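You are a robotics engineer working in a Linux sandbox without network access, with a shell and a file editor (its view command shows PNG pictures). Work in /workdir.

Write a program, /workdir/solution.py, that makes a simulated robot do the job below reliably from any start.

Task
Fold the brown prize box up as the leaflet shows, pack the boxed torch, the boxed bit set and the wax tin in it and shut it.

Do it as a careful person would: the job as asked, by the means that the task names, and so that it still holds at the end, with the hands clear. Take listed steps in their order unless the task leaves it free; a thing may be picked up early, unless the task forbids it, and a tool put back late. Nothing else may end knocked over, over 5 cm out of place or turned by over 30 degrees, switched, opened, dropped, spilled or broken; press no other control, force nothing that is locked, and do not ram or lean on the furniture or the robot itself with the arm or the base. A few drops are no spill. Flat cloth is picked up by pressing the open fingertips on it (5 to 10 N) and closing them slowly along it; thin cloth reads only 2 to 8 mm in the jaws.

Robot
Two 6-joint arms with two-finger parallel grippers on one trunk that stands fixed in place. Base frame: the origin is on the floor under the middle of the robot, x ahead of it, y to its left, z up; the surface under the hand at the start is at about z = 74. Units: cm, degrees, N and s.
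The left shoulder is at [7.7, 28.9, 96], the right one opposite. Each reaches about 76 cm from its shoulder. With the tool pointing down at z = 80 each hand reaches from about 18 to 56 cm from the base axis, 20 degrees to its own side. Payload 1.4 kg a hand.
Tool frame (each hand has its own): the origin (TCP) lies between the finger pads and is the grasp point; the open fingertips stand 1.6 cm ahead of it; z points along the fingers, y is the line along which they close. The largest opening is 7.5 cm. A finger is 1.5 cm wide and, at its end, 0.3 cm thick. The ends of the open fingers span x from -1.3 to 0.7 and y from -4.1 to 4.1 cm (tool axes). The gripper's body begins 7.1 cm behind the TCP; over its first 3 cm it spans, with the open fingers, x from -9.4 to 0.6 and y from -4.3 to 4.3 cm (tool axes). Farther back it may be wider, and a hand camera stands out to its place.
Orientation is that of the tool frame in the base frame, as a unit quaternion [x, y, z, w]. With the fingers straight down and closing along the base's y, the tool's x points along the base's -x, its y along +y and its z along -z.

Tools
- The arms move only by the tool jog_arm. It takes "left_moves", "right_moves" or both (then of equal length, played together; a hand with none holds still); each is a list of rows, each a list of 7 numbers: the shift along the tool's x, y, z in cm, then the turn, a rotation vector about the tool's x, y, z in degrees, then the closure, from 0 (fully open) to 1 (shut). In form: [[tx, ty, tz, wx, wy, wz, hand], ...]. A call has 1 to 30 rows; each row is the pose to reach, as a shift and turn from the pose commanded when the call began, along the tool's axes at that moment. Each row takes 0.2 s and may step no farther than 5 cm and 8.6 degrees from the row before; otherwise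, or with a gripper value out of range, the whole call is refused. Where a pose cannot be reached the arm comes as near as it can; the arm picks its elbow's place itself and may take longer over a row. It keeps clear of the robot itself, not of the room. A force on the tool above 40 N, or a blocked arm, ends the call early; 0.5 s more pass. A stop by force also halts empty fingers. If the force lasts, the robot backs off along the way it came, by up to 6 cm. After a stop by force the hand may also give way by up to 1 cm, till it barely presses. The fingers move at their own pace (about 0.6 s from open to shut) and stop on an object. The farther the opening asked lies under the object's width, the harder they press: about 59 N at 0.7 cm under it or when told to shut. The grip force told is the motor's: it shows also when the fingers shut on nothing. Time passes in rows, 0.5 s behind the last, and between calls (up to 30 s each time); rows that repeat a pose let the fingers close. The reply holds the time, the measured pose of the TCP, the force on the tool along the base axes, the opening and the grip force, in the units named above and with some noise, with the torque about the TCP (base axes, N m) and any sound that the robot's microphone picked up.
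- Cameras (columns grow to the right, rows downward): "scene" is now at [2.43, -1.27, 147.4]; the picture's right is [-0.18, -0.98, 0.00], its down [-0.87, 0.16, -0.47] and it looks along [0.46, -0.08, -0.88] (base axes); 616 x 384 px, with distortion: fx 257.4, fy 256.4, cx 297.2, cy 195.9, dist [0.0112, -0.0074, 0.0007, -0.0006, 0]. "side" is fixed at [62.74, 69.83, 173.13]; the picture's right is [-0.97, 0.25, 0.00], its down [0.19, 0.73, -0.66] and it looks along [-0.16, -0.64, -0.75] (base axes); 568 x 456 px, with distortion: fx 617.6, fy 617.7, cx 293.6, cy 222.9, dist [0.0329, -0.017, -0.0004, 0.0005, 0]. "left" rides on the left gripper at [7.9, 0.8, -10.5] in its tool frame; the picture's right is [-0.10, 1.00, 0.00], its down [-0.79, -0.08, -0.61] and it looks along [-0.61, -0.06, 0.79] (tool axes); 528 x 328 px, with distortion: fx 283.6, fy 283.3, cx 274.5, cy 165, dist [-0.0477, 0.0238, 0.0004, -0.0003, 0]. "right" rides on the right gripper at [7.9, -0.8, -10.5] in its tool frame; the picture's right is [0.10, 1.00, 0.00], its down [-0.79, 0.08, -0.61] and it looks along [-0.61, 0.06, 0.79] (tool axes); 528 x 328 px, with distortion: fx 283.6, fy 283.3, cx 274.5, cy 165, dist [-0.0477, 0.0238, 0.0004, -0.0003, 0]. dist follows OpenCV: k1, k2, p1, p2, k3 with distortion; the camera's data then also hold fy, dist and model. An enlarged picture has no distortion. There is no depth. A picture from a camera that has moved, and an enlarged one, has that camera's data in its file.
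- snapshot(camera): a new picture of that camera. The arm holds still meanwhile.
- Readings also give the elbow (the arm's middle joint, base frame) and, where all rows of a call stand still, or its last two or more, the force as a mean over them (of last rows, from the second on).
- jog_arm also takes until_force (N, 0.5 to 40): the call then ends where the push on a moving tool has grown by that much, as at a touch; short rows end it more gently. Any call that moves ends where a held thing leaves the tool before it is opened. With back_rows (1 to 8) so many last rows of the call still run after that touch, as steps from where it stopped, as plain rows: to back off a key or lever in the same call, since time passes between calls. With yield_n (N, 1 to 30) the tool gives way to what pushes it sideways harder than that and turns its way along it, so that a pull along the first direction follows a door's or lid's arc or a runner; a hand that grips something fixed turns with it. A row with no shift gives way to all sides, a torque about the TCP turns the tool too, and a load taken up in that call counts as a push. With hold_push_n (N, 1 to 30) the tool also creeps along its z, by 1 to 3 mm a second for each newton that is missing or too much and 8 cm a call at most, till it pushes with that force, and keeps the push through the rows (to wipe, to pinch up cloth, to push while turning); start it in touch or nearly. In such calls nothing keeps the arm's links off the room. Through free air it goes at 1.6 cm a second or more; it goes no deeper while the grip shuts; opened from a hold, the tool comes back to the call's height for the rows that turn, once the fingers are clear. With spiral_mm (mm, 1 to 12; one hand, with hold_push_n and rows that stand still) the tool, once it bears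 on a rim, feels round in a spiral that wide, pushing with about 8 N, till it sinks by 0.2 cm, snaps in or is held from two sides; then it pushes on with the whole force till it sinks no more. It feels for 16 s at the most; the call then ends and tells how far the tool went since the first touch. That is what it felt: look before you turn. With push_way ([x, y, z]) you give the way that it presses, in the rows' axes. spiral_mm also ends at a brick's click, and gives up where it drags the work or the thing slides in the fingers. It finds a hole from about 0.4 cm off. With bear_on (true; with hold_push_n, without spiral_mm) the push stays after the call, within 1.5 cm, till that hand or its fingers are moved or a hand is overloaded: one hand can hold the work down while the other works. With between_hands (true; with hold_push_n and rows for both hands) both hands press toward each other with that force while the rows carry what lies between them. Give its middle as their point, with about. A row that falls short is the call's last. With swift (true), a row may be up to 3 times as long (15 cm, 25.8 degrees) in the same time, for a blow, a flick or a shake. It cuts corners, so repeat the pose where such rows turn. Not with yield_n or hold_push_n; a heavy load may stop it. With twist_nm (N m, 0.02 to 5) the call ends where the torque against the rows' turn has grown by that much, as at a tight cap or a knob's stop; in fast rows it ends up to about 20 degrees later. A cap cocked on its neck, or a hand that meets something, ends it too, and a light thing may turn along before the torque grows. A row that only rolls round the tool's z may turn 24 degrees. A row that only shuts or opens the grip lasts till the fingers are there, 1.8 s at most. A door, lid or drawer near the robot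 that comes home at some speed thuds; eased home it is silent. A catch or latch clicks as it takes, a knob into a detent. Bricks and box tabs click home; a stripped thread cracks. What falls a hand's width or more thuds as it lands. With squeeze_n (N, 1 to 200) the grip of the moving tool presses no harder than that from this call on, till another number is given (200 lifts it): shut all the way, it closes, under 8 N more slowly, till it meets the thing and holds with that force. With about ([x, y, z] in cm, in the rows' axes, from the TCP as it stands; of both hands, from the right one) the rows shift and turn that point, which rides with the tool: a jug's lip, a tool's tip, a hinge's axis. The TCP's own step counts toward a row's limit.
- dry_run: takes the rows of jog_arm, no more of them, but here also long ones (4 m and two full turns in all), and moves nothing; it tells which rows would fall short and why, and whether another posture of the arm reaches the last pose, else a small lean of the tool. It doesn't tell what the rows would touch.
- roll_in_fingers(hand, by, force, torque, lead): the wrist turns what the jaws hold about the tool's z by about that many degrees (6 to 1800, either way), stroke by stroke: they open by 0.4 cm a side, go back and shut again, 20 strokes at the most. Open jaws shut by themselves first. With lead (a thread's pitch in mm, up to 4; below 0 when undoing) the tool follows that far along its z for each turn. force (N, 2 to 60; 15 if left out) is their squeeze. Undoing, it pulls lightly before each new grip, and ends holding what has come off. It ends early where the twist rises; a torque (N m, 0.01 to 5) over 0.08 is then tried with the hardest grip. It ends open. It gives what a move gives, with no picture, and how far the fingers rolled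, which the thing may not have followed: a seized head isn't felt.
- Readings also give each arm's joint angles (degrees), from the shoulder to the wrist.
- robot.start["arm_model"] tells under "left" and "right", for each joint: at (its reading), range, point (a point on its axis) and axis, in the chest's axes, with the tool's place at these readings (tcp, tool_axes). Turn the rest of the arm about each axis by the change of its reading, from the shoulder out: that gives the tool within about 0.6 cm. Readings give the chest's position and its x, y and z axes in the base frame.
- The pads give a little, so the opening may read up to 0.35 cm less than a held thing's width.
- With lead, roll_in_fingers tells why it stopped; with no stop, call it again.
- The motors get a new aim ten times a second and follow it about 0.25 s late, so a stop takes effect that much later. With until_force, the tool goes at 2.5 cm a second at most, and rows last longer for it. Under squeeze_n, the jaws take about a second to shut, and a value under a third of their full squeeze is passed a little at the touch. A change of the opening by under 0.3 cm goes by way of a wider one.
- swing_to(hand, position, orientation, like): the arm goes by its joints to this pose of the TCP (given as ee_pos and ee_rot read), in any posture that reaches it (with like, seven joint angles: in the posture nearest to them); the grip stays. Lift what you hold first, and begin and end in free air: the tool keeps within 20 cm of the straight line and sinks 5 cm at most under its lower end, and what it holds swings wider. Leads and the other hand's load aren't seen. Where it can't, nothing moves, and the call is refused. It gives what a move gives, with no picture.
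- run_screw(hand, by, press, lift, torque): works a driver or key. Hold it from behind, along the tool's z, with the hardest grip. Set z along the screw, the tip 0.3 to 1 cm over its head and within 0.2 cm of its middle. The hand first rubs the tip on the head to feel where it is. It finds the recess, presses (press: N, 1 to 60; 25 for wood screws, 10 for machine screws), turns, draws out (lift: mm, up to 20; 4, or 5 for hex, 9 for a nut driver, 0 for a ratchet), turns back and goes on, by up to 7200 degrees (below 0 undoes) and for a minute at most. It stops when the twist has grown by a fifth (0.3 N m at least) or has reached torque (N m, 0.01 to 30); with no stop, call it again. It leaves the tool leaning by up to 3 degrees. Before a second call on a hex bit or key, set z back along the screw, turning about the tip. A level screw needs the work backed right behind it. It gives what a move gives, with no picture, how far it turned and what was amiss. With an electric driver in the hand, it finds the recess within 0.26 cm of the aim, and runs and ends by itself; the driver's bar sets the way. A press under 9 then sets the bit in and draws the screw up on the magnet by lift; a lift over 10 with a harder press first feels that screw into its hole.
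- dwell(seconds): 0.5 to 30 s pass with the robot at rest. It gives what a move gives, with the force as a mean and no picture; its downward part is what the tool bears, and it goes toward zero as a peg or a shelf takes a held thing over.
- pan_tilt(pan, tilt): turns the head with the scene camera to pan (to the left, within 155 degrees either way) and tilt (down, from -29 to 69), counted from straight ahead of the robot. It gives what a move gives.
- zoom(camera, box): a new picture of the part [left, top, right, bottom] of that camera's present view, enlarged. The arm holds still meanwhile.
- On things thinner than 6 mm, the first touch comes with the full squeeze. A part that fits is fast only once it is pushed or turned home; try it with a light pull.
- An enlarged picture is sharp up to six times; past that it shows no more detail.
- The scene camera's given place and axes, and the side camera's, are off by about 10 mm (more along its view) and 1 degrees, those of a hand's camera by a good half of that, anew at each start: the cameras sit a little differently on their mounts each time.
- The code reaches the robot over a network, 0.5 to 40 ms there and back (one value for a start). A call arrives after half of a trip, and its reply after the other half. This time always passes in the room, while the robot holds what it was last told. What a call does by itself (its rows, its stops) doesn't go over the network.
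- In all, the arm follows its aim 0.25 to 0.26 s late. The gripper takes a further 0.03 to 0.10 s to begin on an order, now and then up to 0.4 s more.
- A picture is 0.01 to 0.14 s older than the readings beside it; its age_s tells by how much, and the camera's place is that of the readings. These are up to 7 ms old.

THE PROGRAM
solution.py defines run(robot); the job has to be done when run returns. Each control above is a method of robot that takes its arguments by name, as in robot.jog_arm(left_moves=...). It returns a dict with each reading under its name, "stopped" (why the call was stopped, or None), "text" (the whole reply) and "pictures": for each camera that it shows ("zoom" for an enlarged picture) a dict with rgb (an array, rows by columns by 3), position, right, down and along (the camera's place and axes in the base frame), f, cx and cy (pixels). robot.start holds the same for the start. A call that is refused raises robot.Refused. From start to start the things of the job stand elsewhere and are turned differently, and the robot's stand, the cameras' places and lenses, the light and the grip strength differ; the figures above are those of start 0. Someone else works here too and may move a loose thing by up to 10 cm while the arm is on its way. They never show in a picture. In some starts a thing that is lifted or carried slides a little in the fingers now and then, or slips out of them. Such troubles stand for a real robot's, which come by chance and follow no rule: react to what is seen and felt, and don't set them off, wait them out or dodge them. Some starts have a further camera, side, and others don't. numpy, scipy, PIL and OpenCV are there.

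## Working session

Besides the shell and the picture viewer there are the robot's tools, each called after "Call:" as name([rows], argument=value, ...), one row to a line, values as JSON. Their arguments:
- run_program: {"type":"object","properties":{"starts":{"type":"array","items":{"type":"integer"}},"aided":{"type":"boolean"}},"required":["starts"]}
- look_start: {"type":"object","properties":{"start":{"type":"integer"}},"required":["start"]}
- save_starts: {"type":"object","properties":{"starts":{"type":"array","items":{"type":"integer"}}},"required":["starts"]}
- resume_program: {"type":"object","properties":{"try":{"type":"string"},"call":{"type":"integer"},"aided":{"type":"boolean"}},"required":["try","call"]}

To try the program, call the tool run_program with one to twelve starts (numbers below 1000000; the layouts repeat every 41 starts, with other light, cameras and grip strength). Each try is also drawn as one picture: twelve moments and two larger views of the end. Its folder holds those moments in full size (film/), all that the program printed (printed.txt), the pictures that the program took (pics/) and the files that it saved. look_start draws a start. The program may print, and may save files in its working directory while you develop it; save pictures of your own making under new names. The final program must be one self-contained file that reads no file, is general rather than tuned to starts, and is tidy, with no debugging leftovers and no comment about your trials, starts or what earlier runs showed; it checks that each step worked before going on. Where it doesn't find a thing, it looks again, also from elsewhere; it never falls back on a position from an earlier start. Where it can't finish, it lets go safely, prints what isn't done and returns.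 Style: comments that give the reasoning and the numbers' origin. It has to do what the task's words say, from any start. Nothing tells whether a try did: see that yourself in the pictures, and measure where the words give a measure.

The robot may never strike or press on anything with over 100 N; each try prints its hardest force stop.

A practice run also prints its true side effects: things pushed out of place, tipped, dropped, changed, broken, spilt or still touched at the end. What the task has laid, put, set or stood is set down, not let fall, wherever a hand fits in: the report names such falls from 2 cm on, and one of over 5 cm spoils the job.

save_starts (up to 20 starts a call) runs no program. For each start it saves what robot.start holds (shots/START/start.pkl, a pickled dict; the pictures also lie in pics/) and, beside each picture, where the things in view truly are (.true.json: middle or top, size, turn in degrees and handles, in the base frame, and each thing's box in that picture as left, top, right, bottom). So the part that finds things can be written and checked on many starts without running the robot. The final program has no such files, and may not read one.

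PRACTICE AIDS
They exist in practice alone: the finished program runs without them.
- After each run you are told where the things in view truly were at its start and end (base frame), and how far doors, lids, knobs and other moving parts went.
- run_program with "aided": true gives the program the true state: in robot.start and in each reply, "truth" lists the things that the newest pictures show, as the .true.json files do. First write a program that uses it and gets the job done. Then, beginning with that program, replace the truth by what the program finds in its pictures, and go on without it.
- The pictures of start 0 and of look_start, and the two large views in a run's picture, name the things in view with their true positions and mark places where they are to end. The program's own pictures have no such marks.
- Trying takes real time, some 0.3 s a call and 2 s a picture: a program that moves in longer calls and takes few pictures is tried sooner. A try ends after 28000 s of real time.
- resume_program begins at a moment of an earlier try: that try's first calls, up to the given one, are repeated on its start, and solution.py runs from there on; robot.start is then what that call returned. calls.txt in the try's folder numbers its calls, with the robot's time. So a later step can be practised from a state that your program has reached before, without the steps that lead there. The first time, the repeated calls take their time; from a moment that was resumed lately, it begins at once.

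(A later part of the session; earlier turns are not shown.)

Call:
run_program(starts=[9,21,50,62,29,70,63,17,11,69], aided=true)

```text
start 9: the program ran to its end; ended at 1174 s after 586 calls; force stops 2, the hardest at 40 N; side effects: none; picture: runs/096_start9/film.png
truly, at the start (base frame, cm): brown prize box middle [31.5, -35.4, 74.1], turned 131.0 degrees; boxed torch middle [65.2, -20.0, 75.3], turned -86.0 degrees; brown prize box inside top [31.4, -35.5, 74.3], turned 131.0 degrees; boxed bit set middle [53.9, -22.5, 75.0], turned 162.0 degrees; wax tin middle [41.9, -9.8, 75.0], turned 122.0 degrees; brown prize box back wall middle [24.2, -41.8, 74.1], turned to -0.0 degrees (shut 90.0, open 0.0); brown prize box right back ear middle [17.2, -33.7, 74.1], turned to 0.0 degrees (shut 90.0, open 0.0); brown prize box right side middle [24.4, -27.3, 74.1], turned to 0.0 degrees (shut 90.0, open 0.0); brown prize box lid middle [17.3, -47.9, 74.1], turned to 0.0 degrees (shut 90.0, open 0.0); brown prize box left back ear middle [31.3, -49.8, 74.1], turned to 0.0 degrees (shut 90.0, open 0.0); brown prize box front wall middle [38.8, -29.0, 74.1], turned to -0.0 degrees (shut 90.0, open 0.0); brown prize box left side middle [38.6, -43.4, 74.1], turned to 0.0 degrees (shut 90.0, open 0.0); brown prize box right front ear middle [31.9, -20.8, 74.1], turned to -0.0 degrees (shut 90.0, open 0.0); brown prize box wall top middle [40.6, -27.4, 74.1], turned to 0.0 degrees (shut 90.0, open 0.0); brown prize box left lid wing middle [23.5, -55.4, 74.1], turned to 0.0 degrees (shut 90.0, open 0.0); brown prize box inner wall middle [42.4, -25.8, 74.1], turned to 0.0 degrees (shut 90.0, open 0.0)
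truly, at the end (base frame, cm): brown prize box middle [40.6, -8.8, 74.1], turned -175.0 degrees; boxed torch middle [65.2, -20.0, 75.3], turned -86.0 degrees; brown prize box inside top [40.6, -8.9, 74.3], turned -175.0 degrees; boxed bit set middle [56.6, -25.3, 75.0], turned 76.0 degrees; wax tin middle [58.0, -13.7, 75.0], turned 166.0 degrees; brown prize box right lid wing middle [33.3, -23.5, 83.8], turned to 76.1 degrees (shut 90.0, open 0.0); brown prize box lid flap middle [42.2, -27.2, 89.4], turned to 81.4 degrees (shut 90.0, open 0.0); box leaflet middle [45.6, -54.5, 87.3], turned -139.0 degrees; brown prize box lid middle [41.9, -23.8, 82.6], turned to 6.6 degrees (shut 90.0, open 0.0); brown prize box right back ear middle [34.9, -16.6, 76.2], turned to 90.8 degrees (shut 90.0, open 0.0)
truly, parts that move: brown prize box back wall turns from 90 (shut) to 0 (open) degrees: -0 at the start, -1.2 to 90.7 on the way, 50.6 at the end; brown prize box right back ear turns from 90 (shut) to 0 (open) degrees: 0 at the start, -3 to 157.5 on the way, 90.8 at the end; brown prize box right side turns from 90 (shut) to 0 (open) degrees: 0 at the start, 0 to 136.6 on the way, 89.4 at the end; brown prize box lid turns from 90 (shut) to 0 (open) degrees: 0 at the start, -1.3 to 18.6 on the way, 6.6 at the end; brown prize box left back ear turns from 90 (shut) to 0 (open) degrees: 0 at the start, -4.2 to 151.7 on the way, 90.5 at the end; brown prize box front wall turns from 90 (shut) to 0 (open) degrees: -0 at the start, -0.1 to 91 on the way, 89.3 at the end; brown prize box left side turns from 90 (shut) to 0 (open) degrees: 0 at the start, 0 to 137.3 on the way, 90.5 at the end; brown prize box right front ear turns from 90 (shut) to 0 (open) degrees: -0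 at the start, -2.9 to 145.4 on the way, 89.5 at the end
 fe fe fe mo liNS mo beNS mo liFS beFS beNFE beFFE!N mo beFFE beFFE mo crIW roFW mo beNBE beNBE beFBE beFBE liNW liNW beNW liFW mo beFW liLF beLF mo liL raBW!N mo raBW GAVE UP the boxed bit set was not found
end call 586 t 1174.4 cpu 139

start 21: the program ran to its end; ended at 1632 s after 733 calls; force stops 1, the hardest at 40 N; side effects: none; picture: runs/096_start21/film.png
truly, at the start (base frame, cm): brown prize box middle [26.7, -31.7, 74.1], turned 155.0 degrees; boxed torch middle [63.3, -27.1, 75.3], turned 128.0 degrees; brown prize box inside top [26.6, -31.9, 74.3], turned 155.0 degrees; boxed bit set middle [44.1, -11.5, 75.0], turned 61.0 degrees; wax tin middle [52.7, -8.2, 75.0], turned -16.0 degrees; brown prize box left back ear middle [32.3, -45.0, 74.1], turned to 0.0 degrees (shut 90.0, open 0.0); brown prize box left side middle [36.4, -36.2, 74.1], turned to 0.0 degrees (shut 90.0, open 0.0); box leaflet middle [49.3, -50.0, 87.3], turned -133.0 degrees; brown prize box back wall middle [22.6, -40.6, 74.1], turned to -0.0 degrees (shut 90.0, open 0.0); brown prize box left lid wing middle [27.5, -53.3, 74.1], turned to 0.0 degrees (shut 90.0, open 0.0); brown prize box lid middle [18.7, -48.9, 74.1], turned to 0.0 degrees (shut 90.0, open 0.0); brown prize box left front ear middle [40.5, -27.2, 74.1], turned to -0.0 degrees (shut 90.0, open 0.0); brown prize box front wall middle [30.7, -22.9, 74.1], turned to -0.0 degrees (shut 90.0, open 0.0); brown prize box right back ear middle [12.9, -36.0, 74.1], turned to 0.0 degrees (shut 90.0, open 0.0); brown prize box inner wall middle [32.7, -18.6, 74.1], turned to 0.0 degrees (shut 90.0, open 0.0); brown prize box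 wall top middle [31.7, -20.7, 74.1], turned to 0.0 degrees (shut 90.0, open 0.0)
truly, at the end (base frame, cm): brown prize box middle [35.4, -11.7, 74.1], turned -165.0 degrees; boxed torch middle [38.3, -15.1, 75.6], turned -151.0 degrees; brown prize box inside top [35.5, -11.9, 74.3], turned -165.0 degrees; boxed bit set middle [31.8, -11.2, 75.3], turned 14.0 degrees; wax tin middle [21.7, -57.0, 75.0], turned 106.0 degrees; brown prize box right lid wing middle [30.9, -27.9, 83.5], turned to 74.7 degrees (shut 90.0, open 0.0); brown prize box lid flap middle [40.4, -30.1, 89.0], turned to 80.2 degrees (shut 90.0, open 0.0); brown prize box lid middle [39.5, -26.6, 82.4], turned to 5.8 degrees (shut 90.0, open 0.0); box leaflet middle [49.0, -50.1, 87.3], turned -132.0 degrees; brown prize box right back ear middle [31.3, -20.6, 76.2], turned to 85.6 degrees (shut 90.0, open 0.0); brown prize box back wall middle [37.8, -20.6, 75.6], turned to 43.1 degrees (shut 90.0, open 0.0); brown prize box left lid wing middle [47.4, -23.4, 83.6], turned to 77.3 degrees (shut 90.0, open 0.0); brown prize box right side middle [27.1, -14.0, 76.2], turned to 89.7 degrees (shut 90.0, open 0.0)
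truly, parts that move: brown prize box left back ear turns from 90 (shut) to 0 (open) degrees: 0 at the start, -18.4 to 154.3 on the way, 89.1 at the end; brown prize box left side turns from 90 (shut) to 0 (open) degrees: 0 at the start, 0 to 144.4 on the way, 88.5 at the end; brown prize box back wall turns from 90 (shut) to 0 (open) degrees: -0 at the start, -0.5 to 90.7 on the way, 43.1 at the end; brown prize box left lid wing turns from 90 (shut) to 0 (open) degrees: 0 at the start, 0 to 135 on the way, 77.3 at the end; brown prize box lid turns from 90 (shut) to 0 (open) degrees: 0 at the start, -1.2 to 18.1 on the way, 5.8 at the end; brown prize box left front ear turns from 90 (shut) to 0 (open) degrees: -0 at the start, -18 to 150.7 on the way, 89.5 at the end; brown prize box front wall turns from 90 (shut) to 0 (open) degrees: -0 at the start, -0.1 to 92.3 on the way, 89.3 at the end; brown prize box right back ear turns from 90 (shut) to 0 (open) degrees: 0 at the start, -3 to 147.8 on the way, 85.6 at the end
 fe fe fe fe mo liNS beNS mo liFS beFS beNFE beFFE beFFE mo crIW roFW mo beNBE beFBE beFBE liNW beNW!T beNW liFW liFW mo beFW liLF liLF beLF mo liL liL raBW paBT!N paBT!N mo paBT paBT!M paBT paBBS paWT!N paWT!N paWT!N paWT!N paWT!N paWT!N GAVE UP could not pack the wax tin: no hand can get there
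end call 733 t 1631.3 cpu 919

start 50: the program ran to its end; ended at 1219 s after 606 calls; force stops 1, the hardest at 40 N; side effects: none; picture: runs/096_start50/film.png
truly, at the start (base frame, cm): brown prize box middle [31.5, -35.4, 74.1], turned 131.0 degrees; boxed torch middle [65.2, -20.0, 75.3], turned -86.0 degrees; brown prize box inside top [31.4, -35.5, 74.3], turned 131.0 degrees; boxed bit set middle [53.9, -22.6, 75.0], turned 162.0 degrees; wax tin middle [41.8, -9.8, 75.0], turned 122.0 degrees; brown prize box back wall middle [24.2, -41.8, 74.1], turned to -0.0 degrees (shut 90.0, open 0.0); brown prize box right front ear middle [31.9, -20.8, 74.1], turned to -0.0 degrees (shut 90.0, open 0.0); box leaflet middle [45.5, -54.5, 87.3], turned -139.0 degrees; brown prize box left back ear middle [31.3, -49.8, 74.1], turned to 0.0 degrees (shut 90.0, open 0.0); brown prize box left side middle [38.6, -43.5, 74.1], turned to 0.0 degrees (shut 90.0, open 0.0); brown prize box right back ear middle [17.2, -33.7, 74.1], turned to 0.0 degrees (shut 90.0, open 0.0); brown prize box lid middle [17.3, -47.9, 74.1], turned to 0.0 degrees (shut 90.0, open 0.0); brown prize box right side middle [24.4, -27.3, 74.1], turned to 0.0 degrees (shut 90.0, open 0.0); brown prize box left lid wing middle [23.5, -55.4, 74.1], turned to 0.0 degrees (shut 90.0, open 0.0); brown prize box front wall middle [38.8, -29.0, 74.1], turned to -0.0 degrees (shut 90.0, open 0.0); brown prize box wall top middle [40.6, -27.4, 74.1], turned to 0.0 degrees (shut 90.0, open 0.0)
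truly, at the end (base frame, cm): brown prize box middle [39.9, -7.4, 74.1], turned -162.0 degrees; boxed torch middle [65.2, -20.0, 75.3], turned -86.0 degrees; brown prize box inside top [40.0, -7.6, 74.3], turned -162.0 degrees; boxed bit set middle [58.4, -22.7, 75.0], turned -96.0 degrees; wax tin middle [59.2, -12.8, 75.0], turned 109.0 degrees; box leaflet middle [45.5, -54.5, 87.3], turned -139.0 degrees; brown prize box right lid wing middle [36.2, -23.7, 83.6], turned to 75.5 degrees (shut 90.0, open 0.0); brown prize box lid flap middle [45.8, -25.4, 89.1], turned to 81.7 degrees (shut 90.0, open 0.0); brown prize box lid middle [44.7, -22.0, 82.4], turned to 4.9 degrees (shut 90.0, open 0.0); brown prize box right back ear middle [36.2, -16.4, 76.2], turned to 89.5 degrees (shut 90.0, open 0.0); brown prize box wall top middle [37.6, -0.4, 78.3], turned to 85.1 degrees (shut 90.0, open 0.0)
truly, parts that move: brown prize box back wall turns from 90 (shut) to 0 (open) degrees: -0 at the start, -0.6 to 90.7 on the way, 53 at the end; brown prize box right front ear turns from 90 (shut) to 0 (open) degrees: -0 at the start, -1.9 to 144.5 on the way, 89.5 at the end; brown prize box left back ear turns from 90 (shut) to 0 (open) degrees: 0 at the start, -17.3 to 153.4 on the way, 90.2 at the end; brown prize box left side turns from 90 (shut) to 0 (open) degrees: 0 at the start, 0 to 143.9 on the way, 88.5 at the end; brown prize box right back ear turns from 90 (shut) to 0 (open) degrees: 0 at the start, -2 to 154.9 on the way, 89.5 at the end; brown prize box lid turns from 90 (shut) to 0 (open) degrees: 0 at the start, -1.4 to 16.9 on the way, 4.9 at the end; brown prize box right side turns from 90 (shut) to 0 (open) degrees: 0 at the start, 0 to 135.9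 on the way, 89.4 at the end; brown prize box left lid wing turns from 90 (shut) to 0 (open) degrees: 0 at the start, 0 to 134.4 on the way, 77.1 at the end
 fe!M fe fe fe fe mo liNS mo beNS mo liFS beFS beNFE beFFE beFFE mo crIW mo roFW mo beNBE beNBE beFBE beFBE liNW beNW liFW mo beFW liLF beLF mo liL raBW GAVE UP the boxed bit set was not found
end call 606 t 1218.8 cpu 134

start 62: the program ran to its end; ended at 1714 s after 859 calls; force stops 0; side effects: none; picture: runs/096_start62/film.png
truly, at the start (base frame, cm): brown prize box middle [26.7, -31.7, 74.1], turned 155.0 degrees; boxed torch middle [63.3, -27.1, 75.3], turned 128.0 degrees; brown prize box inside top [26.6, -31.9, 74.3], turned 155.0 degrees; boxed bit set middle [44.1, -11.5, 75.0], turned 61.0 degrees; wax tin middle [52.7, -8.2, 75.0], turned -16.0 degrees; brown prize box left side middle [36.4, -36.2, 74.1], turned to 0.0 degrees (shut 90.0, open 0.0); brown prize box back wall middle [22.6, -40.6, 74.1], turned to -0.0 degrees (shut 90.0, open 0.0); brown prize box left back ear middle [32.3, -45.0, 74.1], turned to 0.0 degrees (shut 90.0, open 0.0); brown prize box inner wall middle [32.7, -18.6, 74.1], turned to 0.0 degrees (shut 90.0, open 0.0); brown prize box front wall middle [30.7, -22.9, 74.1], turned to -0.0 degrees (shut 90.0, open 0.0); brown prize box right front ear middle [21.1, -18.3, 74.1], turned to -0.0 degrees (shut 90.0, open 0.0); brown prize box left front ear middle [40.5, -27.2, 74.1], turned to -0.0 degrees (shut 90.0, open 0.0); brown prize box right side middle [16.9, -27.2, 74.1], turned to 0.0 degrees (shut 90.0, open 0.0); brown prize box wall top middle [31.7, -20.7, 74.1], turned to 0.0 degrees (shut 90.0, open 0.0); box leaflet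 middle [49.3, -50.0, 87.3], turned -133.0 degrees; brown prize box lid middle [18.7, -48.9, 74.1], turned to 0.0 degrees (shut 90.0, open 0.0)
truly, at the end (base frame, cm): brown prize box middle [38.1, -8.3, 74.1], turned 168.0 degrees; boxed torch middle [63.6, -27.6, 75.3], turned 122.0 degrees; brown prize box inside top [38.1, -8.5, 74.3], turned 168.0 degrees; boxed bit set middle [56.5, -18.1, 75.0], turned 79.0 degrees; wax tin middle [21.2, -58.0, 75.0], turned 118.0 degrees; brown prize box lid flap middle [32.9, -33.0, 80.8], turned to 76.3 degrees (shut 90.0, open 0.0); brown prize box right lid wing middle [25.8, -24.5, 78.6], turned to 69.4 degrees (shut 90.0, open 0.0); brown prize box lid middle [34.3, -26.5, 77.1], turned to 5.0 degrees (shut 90.0, open 0.0); box leaflet middle [49.3, -50.0, 87.3], turned -133.0 degrees; brown prize box left lid wing middle [42.7, -28.0, 78.6], turned to 77.2 degrees (shut 90.0, open 0.0); brown prize box right back ear middle [30.5, -14.4, 76.1], turned to 86.4 degrees (shut 90.0, open 0.0); brown prize box right front ear middle [33.7, 0.1, 76.2], turned to 89.5 degrees (shut 90.0, open 0.0); brown prize box back wall middle [36.1, -17.8, 74.6], turned to 12.1 degrees (shut 90.0, open 0.0)
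truly, parts that move: brown prize box left side turns from 90 (shut) to 0 (open) degrees: 0 at the start, 0 to 137.3 on the way, 89 at the end; brown prize box back wall turns from 90 (shut) to 0 (open) degrees: -0 at the start, -0.4 to 90.7 on the way, 12.1 at the end; brown prize box left back ear turns from 90 (shut) to 0 (open) degrees: 0 at the start, -4.1 to 153.3 on the way, 82.4 at the end; brown prize box inner wall turns from 90 (shut) to 0 (open) degrees: 0 at the start, -0.5 to 123.1 on the way, 91 at the end; brown prize box front wall turns from 90 (shut) to 0 (open) degrees: -0 at the start, -0.1 to 92.1 on the way, 89.3 at the end; brown prize box right front ear turns from 90 (shut) to 0 (open) degrees: -0 at the start, -2.4 to 145.5 on the way, 89.5 at the end; brown prize box left front ear turns from 90 (shut) to 0 (open) degrees: -0 at the start, -3.9 to 144.4 on the way, 89.5 at the end; brown prize box right side turns from 90 (shut) to 0 (open) degrees: 0 at the start, 0 to 136.2 on the way, 91 at the end
 fe fe fe fe liNS beNS mo liFS beFS beNFE beFFE!N mo beFFE beFFE mo crIW mo roFW!T roFW mo beNBE beNBE beFBE beFBE liNW beNW liFW mo liFW mo beFW liLF liLF mo beLF liL liL raBW paBT!N paBT!N mo paBT!T mo raFW!N mo raFW!N mo roFW GAVE UP could not roll the front wall
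end call 859 t 1712.3 cpu 454

start 29: the program ran to its end; ended at 598 s after 311 calls; force stops 1, the hardest at 40 N; side effects: none; picture: runs/096_start29/film.png
truly, at the start (base frame, cm): brown prize box middle [49.6, -19.4, 74.1], turned 150.0 degrees; boxed torch middle [65.6, 5.3, 75.3], turned -149.0 degrees; brown prize box inside top [49.5, -19.6, 74.3], turned 150.0 degrees; boxed bit set middle [51.4, 5.2, 75.0], turned -19.0 degrees; wax tin middle [39.6, 7.7, 75.0], turned 117.0 degrees; steel ball middle [47.3, 22.0, 75.9], turned -90.0 degrees; brown prize box right front ear middle [45.3, -5.5, 74.1], turned to -0.0 degrees (shut 90.0, open 0.0); brown prize box right back ear middle [35.5, -22.3, 74.1], turned to 0.0 degrees (shut 90.0, open 0.0); steel ball middle [47.3, 26.0, 75.9], turned -90.0 degrees; thumb nut middle [40.2, 29.5, 74.6], turned -90.0 degrees; brown prize box right side middle [40.3, -14.0, 74.1], turned to 0.0 degrees (shut 90.0, open 0.0); teal cell middle [51.5, 23.8, 75.7], turned -90.0 degrees; brown prize box right lid wing middle [31.4, -31.1, 74.1], turned to 0.0 degrees (shut 90.0, open 0.0); steel ball middle [47.3, 30.0, 75.9], turned -90.0 degrees; brown prize box back wall middle [44.6, -27.8, 74.1], turned to -0.0 degrees (shut 90.0, open 0.0); thumb nut middle [40.2, 35.5, 74.6], turned -90.0 degrees
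truly, at the end (base frame, cm): brown prize box middle [40.4, 20.9, 76.0], turned 179.0 degrees; boxed torch middle [65.6, 5.3, 75.3], turned -149.0 degrees; brown prize box inside top [40.4, 20.7, 76.2], turned 179.0 degrees; boxed bit set middle [51.4, 5.2, 75.0], turned -19.0 degrees; wax tin middle [39.6, 7.7, 75.0], turned 117.0 degrees; brown prize box inner wall middle [39.9, 29.6, 80.3], turned to 73.8 degrees (shut 90.0, open 0.0); brown prize box right front ear middle [33.8, 28.8, 77.0], turned to 81.5 degrees (shut 90.0, open 0.0); brown prize box wall top middle [40.2, 31.3, 79.1], turned to 27.9 degrees (shut 90.0, open 0.0); brown prize box front wall middle [40.4, 29.9, 77.2], turned to 52.0 degrees (shut 90.0, open 0.0); brown prize box right side middle [31.2, 21.2, 76.5], turned to 79.4 degrees (shut 90.0, open 0.0); thumb nut middle [40.2, 35.5, 74.6], turned -90.0 degrees; thumb nut middle [40.2, 29.5, 74.6], turned -90.0 degrees; brown prize box left front ear middle [46.7, 28.4, 79.2], turned to 84.0 degrees (shut 90.0, open 0.0); steel ball middle [47.3, 34.0, 75.9], turned -90.0 degrees; steel ball middle [47.3, 30.0, 75.9], turned -90.0 degrees; steel ball middle [47.3, 26.0, 75.9], turned -90.0 degrees
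truly, parts that move: brown prize box right front ear turns from 90 (shut) to 0 (open) degrees: -0 at the start, -3.1 to 141.7 on the way, 81.5 at the end; brown prize box right back ear turns from 90 (shut) to 0 (open) degrees: 0 at the start, -3.2 to 0.4 on the way, -0.9 at the end; brown prize box right side turns from 90 (shut) to 0 (open) degrees: 0 at the start, 0 to 136.8 on the way, 79.4 at the end; brown prize box right lid wing turns from 90 (shut) to 0 (open) degrees: 0 at the start, 0 to 0.6 on the way, 0.5 at the end; brown prize box back wall turns from 90 (shut) to 0 (open) degrees: -0 at the start, -1.2 to 2.2 on the way, 2 at the end; brown prize box lid flap turns from 90 (shut) to 0 (open) degrees: 0 at the start, 0 to 0.8 on the way, 0.8 at the end; brown prize box lid turns from 90 (shut) to 0 (open) degrees: -0 at the start, -0.9 to 1.9 on the way, -0.9 at the end; brown prize box left lid wing turns from 90 (shut) to 0 (open) degrees: 0 at the start, 0 to 0.6 on the way, 0.5 at the end
 mo liNS mo beNS mo beNS liFS beFS beNFE beFFE!N mo beFFE beFFE crIW roFW!T GAVE UP the box was not found
end call 310 t 596.1 cpu 68

start 70: the program ran to its end; ended at 1172 s after 584 calls; force stops 0; side effects: none; picture: runs/096_start70/film.png
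truly, at the start (base frame, cm): brown prize box middle [49.6, -19.4, 74.1], turned 150.0 degrees; boxed torch middle [65.6, 5.3, 75.3], turned -149.0 degrees; brown prize box inside top [49.5, -19.6, 74.3], turned 150.0 degrees; boxed bit set middle [51.4, 5.2, 75.0], turned -19.0 degrees; wax tin middle [39.6, 7.7, 75.0], turned 117.0 degrees; brown prize box right back ear middle [35.5, -22.3, 74.1], turned to 0.0 degrees (shut 90.0, open 0.0); thumb nut middle [40.2, 35.5, 74.6], turned -90.0 degrees; brown prize box right side middle [40.3, -14.0, 74.1], turned to 0.0 degrees (shut 90.0, open 0.0); brown prize box right lid wing middle [31.4, -31.1, 74.1], turned to 0.0 degrees (shut 90.0, open 0.0); thumb nut middle [40.2, 29.5, 74.6], turned -90.0 degrees; steel ball middle [47.3, 34.0, 75.9], turned -90.0 degrees; steel ball middle [47.3, 30.0, 75.9], turned -90.0 degrees; brown prize box back wall middle [44.6, -27.8, 74.1], turned to -0.0 degrees (shut 90.0, open 0.0); brown prize box right front ear middle [45.3, -5.5, 74.1], turned to -0.0 degrees (shut 90.0, open 0.0); brown prize box lid middle [40.0, -35.8, 74.1], turned to -0.0 degrees (shut 90.0, open 0.0); steel ball middle [47.3, 26.0, 75.9], turned -90.0 degrees
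truly, at the end (base frame, cm): brown prize box middle [39.2, -6.7, 74.1], turned -170.0 degrees; boxed torch middle [36.2, -4.1, 75.6], turned -158.0 degrees; brown prize box inside top [39.3, -6.8, 74.3], turned -170.0 degrees; boxed bit set middle [42.5, -9.1, 75.3], turned 9.0 degrees; wax tin middle [35.7, -10.8, 75.3], turned -85.0 degrees; thumb nut middle [40.2, 35.5, 74.6], turned -90.0 degrees; thumb nut middle [40.2, 29.5, 74.6], turned -90.0 degrees; steel ball middle [47.3, 34.0, 75.9], turned -90.0 degrees; steel ball middle [47.3, 30.0, 75.9], turned -90.0 degrees; brown prize box right back ear middle [34.2, -14.9, 76.2], turned to 90.3 degrees (shut 90.0, open 0.0); steel ball middle [47.3, 26.0, 75.9], turned -90.0 degrees; steel ball middle [47.3, 22.0, 75.9], turned -90.0 degrees; teal cell middle [51.5, 32.2, 75.7], turned -90.0 degrees; brown prize box back wall middle [40.5, -14.2, 76.2], turned to 90.3 degrees (shut 90.0, open 0.0); teal cell middle [51.5, 23.8, 75.7], turned -90.0 degrees; brown prize box right lid wing middle [31.1, -8.3, 76.4], turned to 87.3 degrees (shut 90.0, open 0.0)
truly, parts that move: brown prize box right back ear turns from 90 (shut) to 0 (open) degrees: 0 at the start, -2.1 to 157.8 on the way, 90.3 at the end; brown prize box right side turns from 90 (shut) to 0 (open) degrees: 0 at the start, 0 to 136 on the way, 89.3 at the end; brown prize box right lid wing turns from 90 (shut) to 0 (open) degrees: 0 at the start, 0 to 117 on the way, 87.3 at the end; brown prize box back wall turns from 90 (shut) to 0 (open) degrees: -0 at the start, -0.6 to 90.7 on the way, 90.3 at the end; brown prize box right front ear turns from 90 (shut) to 0 (open) degrees: -0 at the start, -2 to 144.8 on the way, 89.5 at the end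; brown prize box lid turns from 90 (shut) to 0 (open) degrees: -0 at the start, -1.2 to 92.4 on the way, 92.4 at the end; brown prize box lid flap turns from 90 (shut) to 0 (open) degrees: 0 at the start, 0 to 141.3 on the way, 87.9 at the end; brown prize box left lid wing turns from 90 (shut) to 0 (open) degrees: 0 at the start, 0 to 134.3 on the way, 86.6 at the end
 mo liNS mo beNS mo beNS liFS beFS beNFE beFFE!N mo beFFE!N mo beFFE beFFE crIW roFW mo beNBE beNBE beFBE beFBE liNW beNW liFW beFW mo liLF beLF liL raBW mo paBT paBBS paWT shL DONE
end call 584 t 1171.8 cpu 133

start 63: the program ran to its end; ended at 1160 s after 584 calls; force stops 0; side effects: none; picture: runs/096_start63/film.png
truly, at the start (base frame, cm): brown prize box middle [50.3, -11.0, 74.1], turned 168.0 degrees; boxed torch middle [42.8, 21.4, 75.3], turned -1.0 degrees; brown prize box inside top [50.3, -11.2, 74.3], turned 168.0 degrees; boxed bit set middle [55.5, 16.7, 75.0], turned 81.0 degrees; wax tin middle [41.5, 10.9, 75.0], turned -85.0 degrees; steel ball middle [42.3, 32.0, 75.9], turned -90.0 degrees; brown prize box right front ear middle [41.9, 0.9, 74.1], turned to -0.0 degrees (shut 90.0, open 0.0); steel ball middle [42.3, 36.0, 75.9], turned -90.0 degrees; teal cell middle [46.5, 33.8, 75.7], turned -90.0 degrees; brown prize box inner wall middle [53.3, 3.1, 74.2], turned to -0.0 degrees (shut 90.0, open 0.0); brown prize box right side middle [39.8, -8.7, 74.1], turned to 0.0 degrees (shut 90.0, open 0.0); thumb nut middle [35.2, 39.5, 74.6], turned -90.0 degrees; steel ball middle [42.3, 40.0, 75.9], turned -90.0 degrees; brown prize box wall top middle [52.9, 0.8, 74.2], turned to -0.0 degrees (shut 90.0, open 0.0); brown prize box right back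 ear middle [37.8, -18.2, 74.1], turned to 0.0 degrees (shut 90.0, open 0.0); brown prize box front wall middle [52.4, -1.5, 74.1], turned to -0.0 degrees (shut 90.0, open 0.0)
truly, at the end (base frame, cm): brown prize box middle [35.0, -5.3, 74.1], turned -168.0 degrees; boxed torch middle [37.6, -8.6, 75.6], turned 26.0 degrees; brown prize box inside top [35.0, -5.5, 74.3], turned -168.0 degrees; boxed bit set middle [32.0, -4.0, 75.3], turned -153.0 degrees; wax tin middle [39.0, -1.6, 75.3], turned 152.0 degrees; thumb nut middle [35.2, 39.5, 74.6], turned -90.0 degrees; thumb nut middle [35.2, 45.5, 74.6], turned -90.0 degrees; steel ball middle [42.3, 36.0, 75.9], turned -90.0 degrees; steel ball middle [42.3, 32.0, 75.9], turned -90.0 degrees; steel ball middle [42.3, 40.0, 75.9], turned -90.0 degrees; steel ball middle [42.3, 44.0, 75.9], turned -90.0 degrees; teal cell middle [46.5, 33.8, 75.7], turned -90.0 degrees; teal cell middle [46.5, 42.2, 75.7], turned -90.0 degrees; brown prize box right back ear middle [30.3, -13.7, 76.2], turned to 90.3 degrees (shut 90.0, open 0.0); control board middle [51.4, 38.0, 76.8], turned -90.0 degrees; brown prize box back wall middle [36.5, -12.8, 76.2], turned to 90.6 degrees (shut 90.0, open 0.0)
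truly, parts that move: brown prize box right front ear turns from 90 (shut) to 0 (open) degrees: -0 at the start, -4.2 to 140.6 on the way, 89.5 at the end; brown prize box inner wall turns from 90 (shut) to 0 (open) degrees: -0 at the start, -0.9 to 121.9 on the way, 91.5 at the end; brown prize box right side turns from 90 (shut) to 0 (open) degrees: 0 at the start, 0 to 137.5 on the way, 89.1 at the end; brown prize box wall top turns from 90 (shut) to 0 (open) degrees: -0 at the start, -0.2 to 89.9 on the way, 87.5 at the end; brown prize box right back ear turns from 90 (shut) to 0 (open) degrees: 0 at the start, -4.3 to 157 on the way, 90.3 at the end; brown prize box front wall turns from 90 (shut) to 0 (open) degrees: -0 at the start, -0.1 to 91.3 on the way, 89.3 at the end; brown prize box right lid wing turns from 90 (shut) to 0 (open) degrees: 0 at the start, 0 to 125.9 on the way, 87.3 at the end; brown prize box lid flap turns from 90 (shut) to 0 (open) degrees: -0 at the start, -0 to 141 on the way, 88.3 at the end
 mo liNS mo beNS mo beNS mo liFS beFS beNFE beFFE mo beFFE crIW mo roFW mo beNBE beNBE beFBE beFBE liNW beNW liFW beFW liLF beLF liL raBW paBT paBBS!T paBBS paWT shL DONE
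end call 584 t 1160.2 cpu 136

start 17: the program ran to its end; ended at 1121 s after 526 calls; force stops 1, the hardest at 40 N; side effects: none; picture: runs/096_start17/film.png
truly, at the start (base frame, cm): brown prize box middle [42.4, -6.5, 74.1], turned -178.0 degrees; boxed torch middle [66.4, 14.8, 75.3], turned -32.0 degrees; brown prize box inside top [42.4, -6.7, 74.3], turned -178.0 degrees; boxed bit set middle [41.6, 14.2, 75.0], turned 145.0 degrees; wax tin middle [51.8, 18.1, 75.0], turned 72.0 degrees; steel ball middle [42.3, 32.0, 75.9], turned -90.0 degrees; brown prize box right side middle [31.7, -7.0, 74.1], turned to 0.0 degrees (shut 90.0, open 0.0); steel ball middle [42.3, 36.0, 75.9], turned -90.0 degrees; brown prize box right back ear middle [32.1, -16.6, 74.1], turned to 0.0 degrees (shut 90.0, open 0.0); teal cell middle [46.5, 33.8, 75.7], turned -90.0 degrees; brown prize box right front ear middle [31.3, 2.9, 74.1], turned to -0.0 degrees (shut 90.0, open 0.0); thumb nut middle [35.2, 39.5, 74.6], turned -90.0 degrees; brown prize box inner wall middle [41.8, 7.9, 74.1], turned to 0.0 degrees (shut 90.0, open 0.0); steel ball middle [42.3, 40.0, 75.9], turned -90.0 degrees; brown prize box wall top middle [41.9, 5.6, 74.1], turned to 0.0 degrees (shut 90.0, open 0.0); brown prize box front wall middle [42.0, 3.2, 74.1], turned to -0.0 degrees (shut 90.0, open 0.0)
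truly, at the end (base frame, cm): brown prize box middle [39.1, -5.2, 74.1], turned -168.0 degrees; boxed torch middle [39.2, -1.5, 75.6], turned 13.0 degrees; brown prize box inside top [39.1, -5.4, 74.3], turned -168.0 degrees; boxed bit set middle [41.7, -6.5, 75.3], turned 27.0 degrees; wax tin middle [34.5, -8.8, 75.3], turned 176.0 degrees; thumb nut middle [35.2, 39.5, 74.6], turned -90.0 degrees; thumb nut middle [35.2, 45.5, 74.6], turned -90.0 degrees; steel ball middle [42.3, 36.0, 75.9], turned -90.0 degrees; steel ball middle [42.3, 40.0, 75.9], turned -90.0 degrees; steel ball middle [42.3, 32.0, 75.9], turned -90.0 degrees; steel ball middle [42.3, 44.0, 75.9], turned -90.0 degrees; teal cell middle [46.5, 33.8, 75.7], turned -90.0 degrees; teal cell middle [46.5, 42.2, 75.7], turned -90.0 degrees; brown prize box right back ear middle [34.4, -13.7, 76.2], turned to 89.8 degrees (shut 90.0, open 0.0); control board middle [51.4, 38.0, 76.8], turned -90.0 degrees; brown prize box back wall middle [40.7, -12.7, 76.2], turned to 90.4 degrees (shut 90.0, open 0.0)
truly, parts that move: brown prize box right side turns from 90 (shut) to 0 (open) degrees: 0 at the start, 0 to 134.9 on the way, 89.5 at the end; brown prize box right back ear turns from 90 (shut) to 0 (open) degrees: 0 at the start, -0.9 to 146.7 on the way, 89.8 at the end; brown prize box right front ear turns from 90 (shut) to 0 (open) degrees: -0 at the start, -0.9 to 141 on the way, 89.5 at the end; brown prize box inner wall turns from 90 (shut) to 0 (open) degrees: 0 at the start, -1.3 to 124.1 on the way, 94.7 at the end; brown prize box wall top turns from 90 (shut) to 0 (open) degrees: 0 at the start, -0.2 to 86.7 on the way, 84.3 at the end; brown prize box front wall turns from 90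 (shut) to 0 (open) degrees: -0 at the start, -0.6 to 91.5 on the way, 89.3 at the end; brown prize box right lid wing turns from 90 (shut) to 0 (open) degrees: 0 at the start, 0 to 124.8 on the way, 87.3 at the end; brown prize box lid flap turns from 90 (shut) to 0 (open) degrees: 0 at the start, 0 to 141 on the way, 88.1 at the end
 mo liNS beNS liFS beFS beNFE beFFE beFFE crIW roFW mo beNBE beFBE beFBE liNW beNW liFW beFW liLF beLF liL raBW paBT!N paBT!N mo paBT paBBS paWT shL DONE
end call 526 t 1120.5 cpu 261

start 11: the program ran to its end; ended at 1094 s after 535 calls; force stops 0; side effects: none; picture: runs/096_start11/film.png
truly, at the start (base frame, cm): brown prize box middle [45.7, -12.9, 74.1], turned 180.0 degrees; boxed torch middle [34.8, 23.8, 75.3], turned 65.0 degrees; brown prize box inside top [45.7, -13.1, 74.3], turned 180.0 degrees; boxed bit set middle [52.1, 19.7, 75.0], turned -27.0 degrees; wax tin middle [37.3, 9.2, 75.0], turned 137.0 degrees; steel ball middle [42.3, 32.0, 75.9], turned -90.0 degrees; brown prize box right side middle [35.0, -12.9, 74.1], turned to 0.0 degrees (shut 90.0, open 0.0); steel ball middle [42.3, 36.0, 75.9], turned -90.0 degrees; teal cell middle [46.5, 33.8, 75.7], turned -90.0 degrees; brown prize box right back ear middle [35.0, -22.5, 74.1], turned to 0.0 degrees (shut 90.0, open 0.0); brown prize box right front ear middle [35.1, -3.0, 74.1], turned to -0.0 degrees (shut 90.0, open 0.0); thumb nut middle [35.2, 39.5, 74.6], turned -90.0 degrees; steel ball middle [42.3, 40.0, 75.9], turned -90.0 degrees; brown prize box inner wall middle [45.8, 1.5, 74.1], turned to 0.0 degrees (shut 90.0, open 0.0); brown prize box back wall middle [45.6, -22.7, 74.1], turned to -0.0 degrees (shut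 90.0, open 0.0); control board middle [51.4, 38.0, 76.8], turned -90.0 degrees
truly, at the end (base frame, cm): brown prize box middle [34.9, -7.1, 74.1], turned -171.0 degrees; boxed torch middle [33.1, -5.1, 75.6], turned 25.0 degrees; brown prize box inside top [34.9, -7.3, 74.3], turned -171.0 degrees; boxed bit set middle [38.2, -9.1, 75.3], turned -157.0 degrees; wax tin middle [31.8, -12.3, 75.3], turned -45.0 degrees; thumb nut middle [35.2, 39.5, 74.6], turned -90.0 degrees; thumb nut middle [35.2, 45.5, 74.6], turned -90.0 degrees; steel ball middle [42.3, 36.0, 75.9], turned -90.0 degrees; steel ball middle [42.3, 40.0, 75.9], turned -90.0 degrees; steel ball middle [42.3, 32.0, 75.9], turned -90.0 degrees; steel ball middle [42.3, 44.0, 75.9], turned -90.0 degrees; brown prize box right back ear middle [29.8, -15.3, 76.2], turned to 90.9 degrees (shut 90.0, open 0.0); teal cell middle [46.5, 33.8, 75.7], turned -90.0 degrees; teal cell middle [46.5, 42.2, 75.7], turned -90.0 degrees; brown prize box back wall middle [36.1, -14.7, 76.2], turned to 90.6 degrees (shut 90.0, open 0.0); control board middle [51.4, 38.0, 76.8], turned -90.0 degrees
truly, parts that move: brown prize box right side turns from 90 (shut) to 0 (open) degrees: 0 at the start, 0 to 137.6 on the way, 88.8 at the end; brown prize box right back ear turns from 90 (shut) to 0 (open) degrees: 0 at the start, -4.6 to 155.9 on the way, 90.9 at the end; brown prize box right front ear turns from 90 (shut) to 0 (open) degrees: -0 at the start, -4.4 to 145.3 on the way, 89.5 at the end; brown prize box inner wall turns from 90 (shut) to 0 (open) degrees: 0 at the start, -1.1 to 122.5 on the way, 94.1 at the end; brown prize box back wall turns from 90 (shut) to 0 (open) degrees: -0 at the start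, -0.5 to 90.7 on the way, 90.6 at the end; brown prize box right lid wing turns from 90 (shut) to 0 (open) degrees: 0 at the start, 0 to 125.8 on the way, 86.1 at the end; brown prize box lid turns from 90 (shut) to 0 (open) degrees: 0 at the start, -1.4 to 92 on the way, 92 at the end; brown prize box front wall turns from 90 (shut) to 0 (open) degrees: -0 at the start, -0.1 to 91.5 on the way, 89.3 at the end
 mo liNS beNS beNS liFS beFS beNFE beFFE beFFE crIW roFW mo beNBE beNBE beFBE beFBE liNW beNW liFW beFW liLF beLF liL raBW paBT paBBS paWT shL DONE
end call 535 t 1093.7 cpu 111

start 69: the program ran to its end; ended at 1187 s after 599 calls; force stops 0; side effects: none; picture: runs/096_start69/film.png
truly, at the start (base frame, cm): brown prize box middle [51.7, -14.2, 74.1], turned 171.0 degrees; boxed torch middle [63.4, 11.4, 75.3], turned 105.0 degrees; brown prize box inside top [51.7, -14.3, 74.3], turned 171.0 degrees; boxed bit set middle [52.1, 18.7, 75.0], turned 115.0 degrees; wax tin middle [47.5, 9.6, 75.0], turned -151.0 degrees; brown prize box right back ear middle [39.7, -22.1, 74.1], turned to 0.0 degrees (shut 90.0, open 0.0); brown prize box right side middle [41.2, -12.5, 74.1], turned to 0.0 degrees (shut 90.0, open 0.0); brown prize box right lid wing middle [39.1, -31.6, 74.1], turned to 0.0 degrees (shut 90.0, open 0.0); brown prize box back wall middle [50.2, -23.8, 74.1], turned to -0.0 degrees (shut 90.0, open 0.0); brown prize box right front ear middle [42.7, -2.7, 74.1], turned to -0.0 degrees (shut 90.0, open 0.0); thumb nut middle [45.2, 34.5, 74.6], turned -90.0 degrees; steel ball middle [52.3, 27.0, 75.9], turned -90.0 degrees; brown prize box lid middle [48.8, -32.9, 74.1], turned to 0.0 degrees (shut 90.0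, open 0.0); steel ball middle [52.3, 31.0, 75.9], turned -90.0 degrees; brown prize box front wall middle [53.3, -4.6, 74.1], turned to -0.0 degrees (shut 90.0, open 0.0); thumb nut middle [45.2, 40.5, 74.6], turned -90.0 degrees
truly, at the end (base frame, cm): brown prize box middle [44.2, -7.1, 74.1], turned -168.0 degrees; boxed torch middle [44.4, -4.7, 75.6], turned 176.0 degrees; brown prize box inside top [44.2, -7.2, 74.3], turned -168.0 degrees; boxed bit set middle [40.4, -10.7, 75.3], turned 100.0 degrees; wax tin middle [47.1, -11.0, 75.3], turned -175.0 degrees; thumb nut middle [45.2, 34.5, 74.6], turned -90.0 degrees; thumb nut middle [45.2, 40.5, 74.6], turned -90.0 degrees; brown prize box right back ear middle [39.5, -15.5, 76.2], turned to 90.1 degrees (shut 90.0, open 0.0); steel ball middle [52.3, 35.0, 75.9], turned -90.0 degrees; steel ball middle [52.3, 39.0, 75.9], turned -90.0 degrees; steel ball middle [52.3, 31.0, 75.9], turned -90.0 degrees; steel ball middle [52.3, 27.0, 75.9], turned -90.0 degrees; brown prize box right lid wing middle [36.1, -9.0, 76.4], turned to 87.3 degrees (shut 90.0, open 0.0); brown prize box right side middle [35.7, -8.8, 76.2], turned to 89.3 degrees (shut 90.0, open 0.0); brown prize box back wall middle [45.7, -14.5, 76.2], turned to 90.6 degrees (shut 90.0, open 0.0); teal cell middle [56.5, 37.2, 75.7], turned -90.0 degrees
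truly, parts that move: brown prize box right back ear turns from 90 (shut) to 0 (open) degrees: 0 at the start, 0 to 150 on the way, 90.1 at the end; brown prize box right side turns from 90 (shut) to 0 (open) degrees: 0 at the start, 0 to 129.4 on the way, 89.3 at the end; brown prize box right lid wing turns from 90 (shut) to 0 (open) degrees: 0 at the start, 0 to 116.8 on the way, 87.3 at the end; brown prize box back wall turns from 90 (shut) to 0 (open) degrees: -0 at the start, -0.7 to 90.7 on the way, 90.6 at the end; brown prize box right front ear turns from 90 (shut) to 0 (open) degrees: -0 at the start, -0.1 to 144.8 on the way, 89.5 at the end; brown prize box lid turns from 90 (shut) to 0 (open) degrees: 0 at the start, -1.7 to 92.4 on the way, 92.1 at the end; brown prize box front wall turns from 90 (shut) to 0 (open) degrees: -0 at the start, -0.8 to 91.3 on the way, 89.3 at the end; brown prize box lid flap turns from 90 (shut) to 0 (open) degrees: 0 at the start, 0 to 141.3 on the way, 88.3 at the end
 liNS beNS!N mo beNS mo liFS mo beFS beNFE beFFE!N mo beFFE!N mo beFFE beFFE crIW roFW mo beNBE beFBE beFBE liNW mo beNW liFW mo beFW liLF beLF liL raBW!T raBW paBT paBBS paWT shL!N mo shL DONE
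end call 599 t 1186.7 cpu 135
```

```bash
cd /workdir && ls && cat tmp/lg.sh && ls runs 2>/dev/null | tail -15; wc -l src/*
```

```text
build.sh
dev
last.sh
mont.py
pics
pk.sh
runs
shots
solution.py
src
start0
tmp
#!/bin/bash
# compact log
python3 - "$@" <<'EOP'
import sys,re
t=open('/workdir/runs/%s/log.txt'%sys.argv[1]).read()
t=re.sub(r' *>>\[(\d+)\] stopped in row \d+ \((.)\w+ hand\): the (held|force)[^\n]*\n',r' {\1\2 \3}',t)
t=re.sub(r' *>>\[(\d+)\] ([^\n]*)\n',r' {\1 \2}',t)
t=re.sub(r'fit0 \n +=>','=>',t); t=re.sub(r' +',' ',t); t=re.sub(r'\[ ','[',t)
t=re.sub(r' (wt=8[2-9]|iw=9[0-7])\b','',t); t=re.sub(r'\[\d+\] [lr]\[[^(]*\([^)]*\)','P',t) if len(sys.argv)<4 else t
pat=sys.argv[2] if len(sys.argv)>2 else ''
for b in re.split(r'\n(?=#|<)',t):
    if re.search(pat,b): print(b)
EOP
092_start22
093_start22
094_start22
095_start21
095_start9
096_start11
096_start17
096_start21
096_start29
096_start50
096_start62
096_start63
096_start69
096_start70
096_start9
   146 src/10_geom.py
   181 src/20_arm.py
   128 src/25_card.py
   153 src/30_vision.py
   186 src/35_track.py
   231 src/40_rig.py
   291 src/60_plan.py
   167 src/65_survey.py
   600 src/70_fold.py
   126 src/80_pack.py
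   200 src/90_job.py
  2409 total
```

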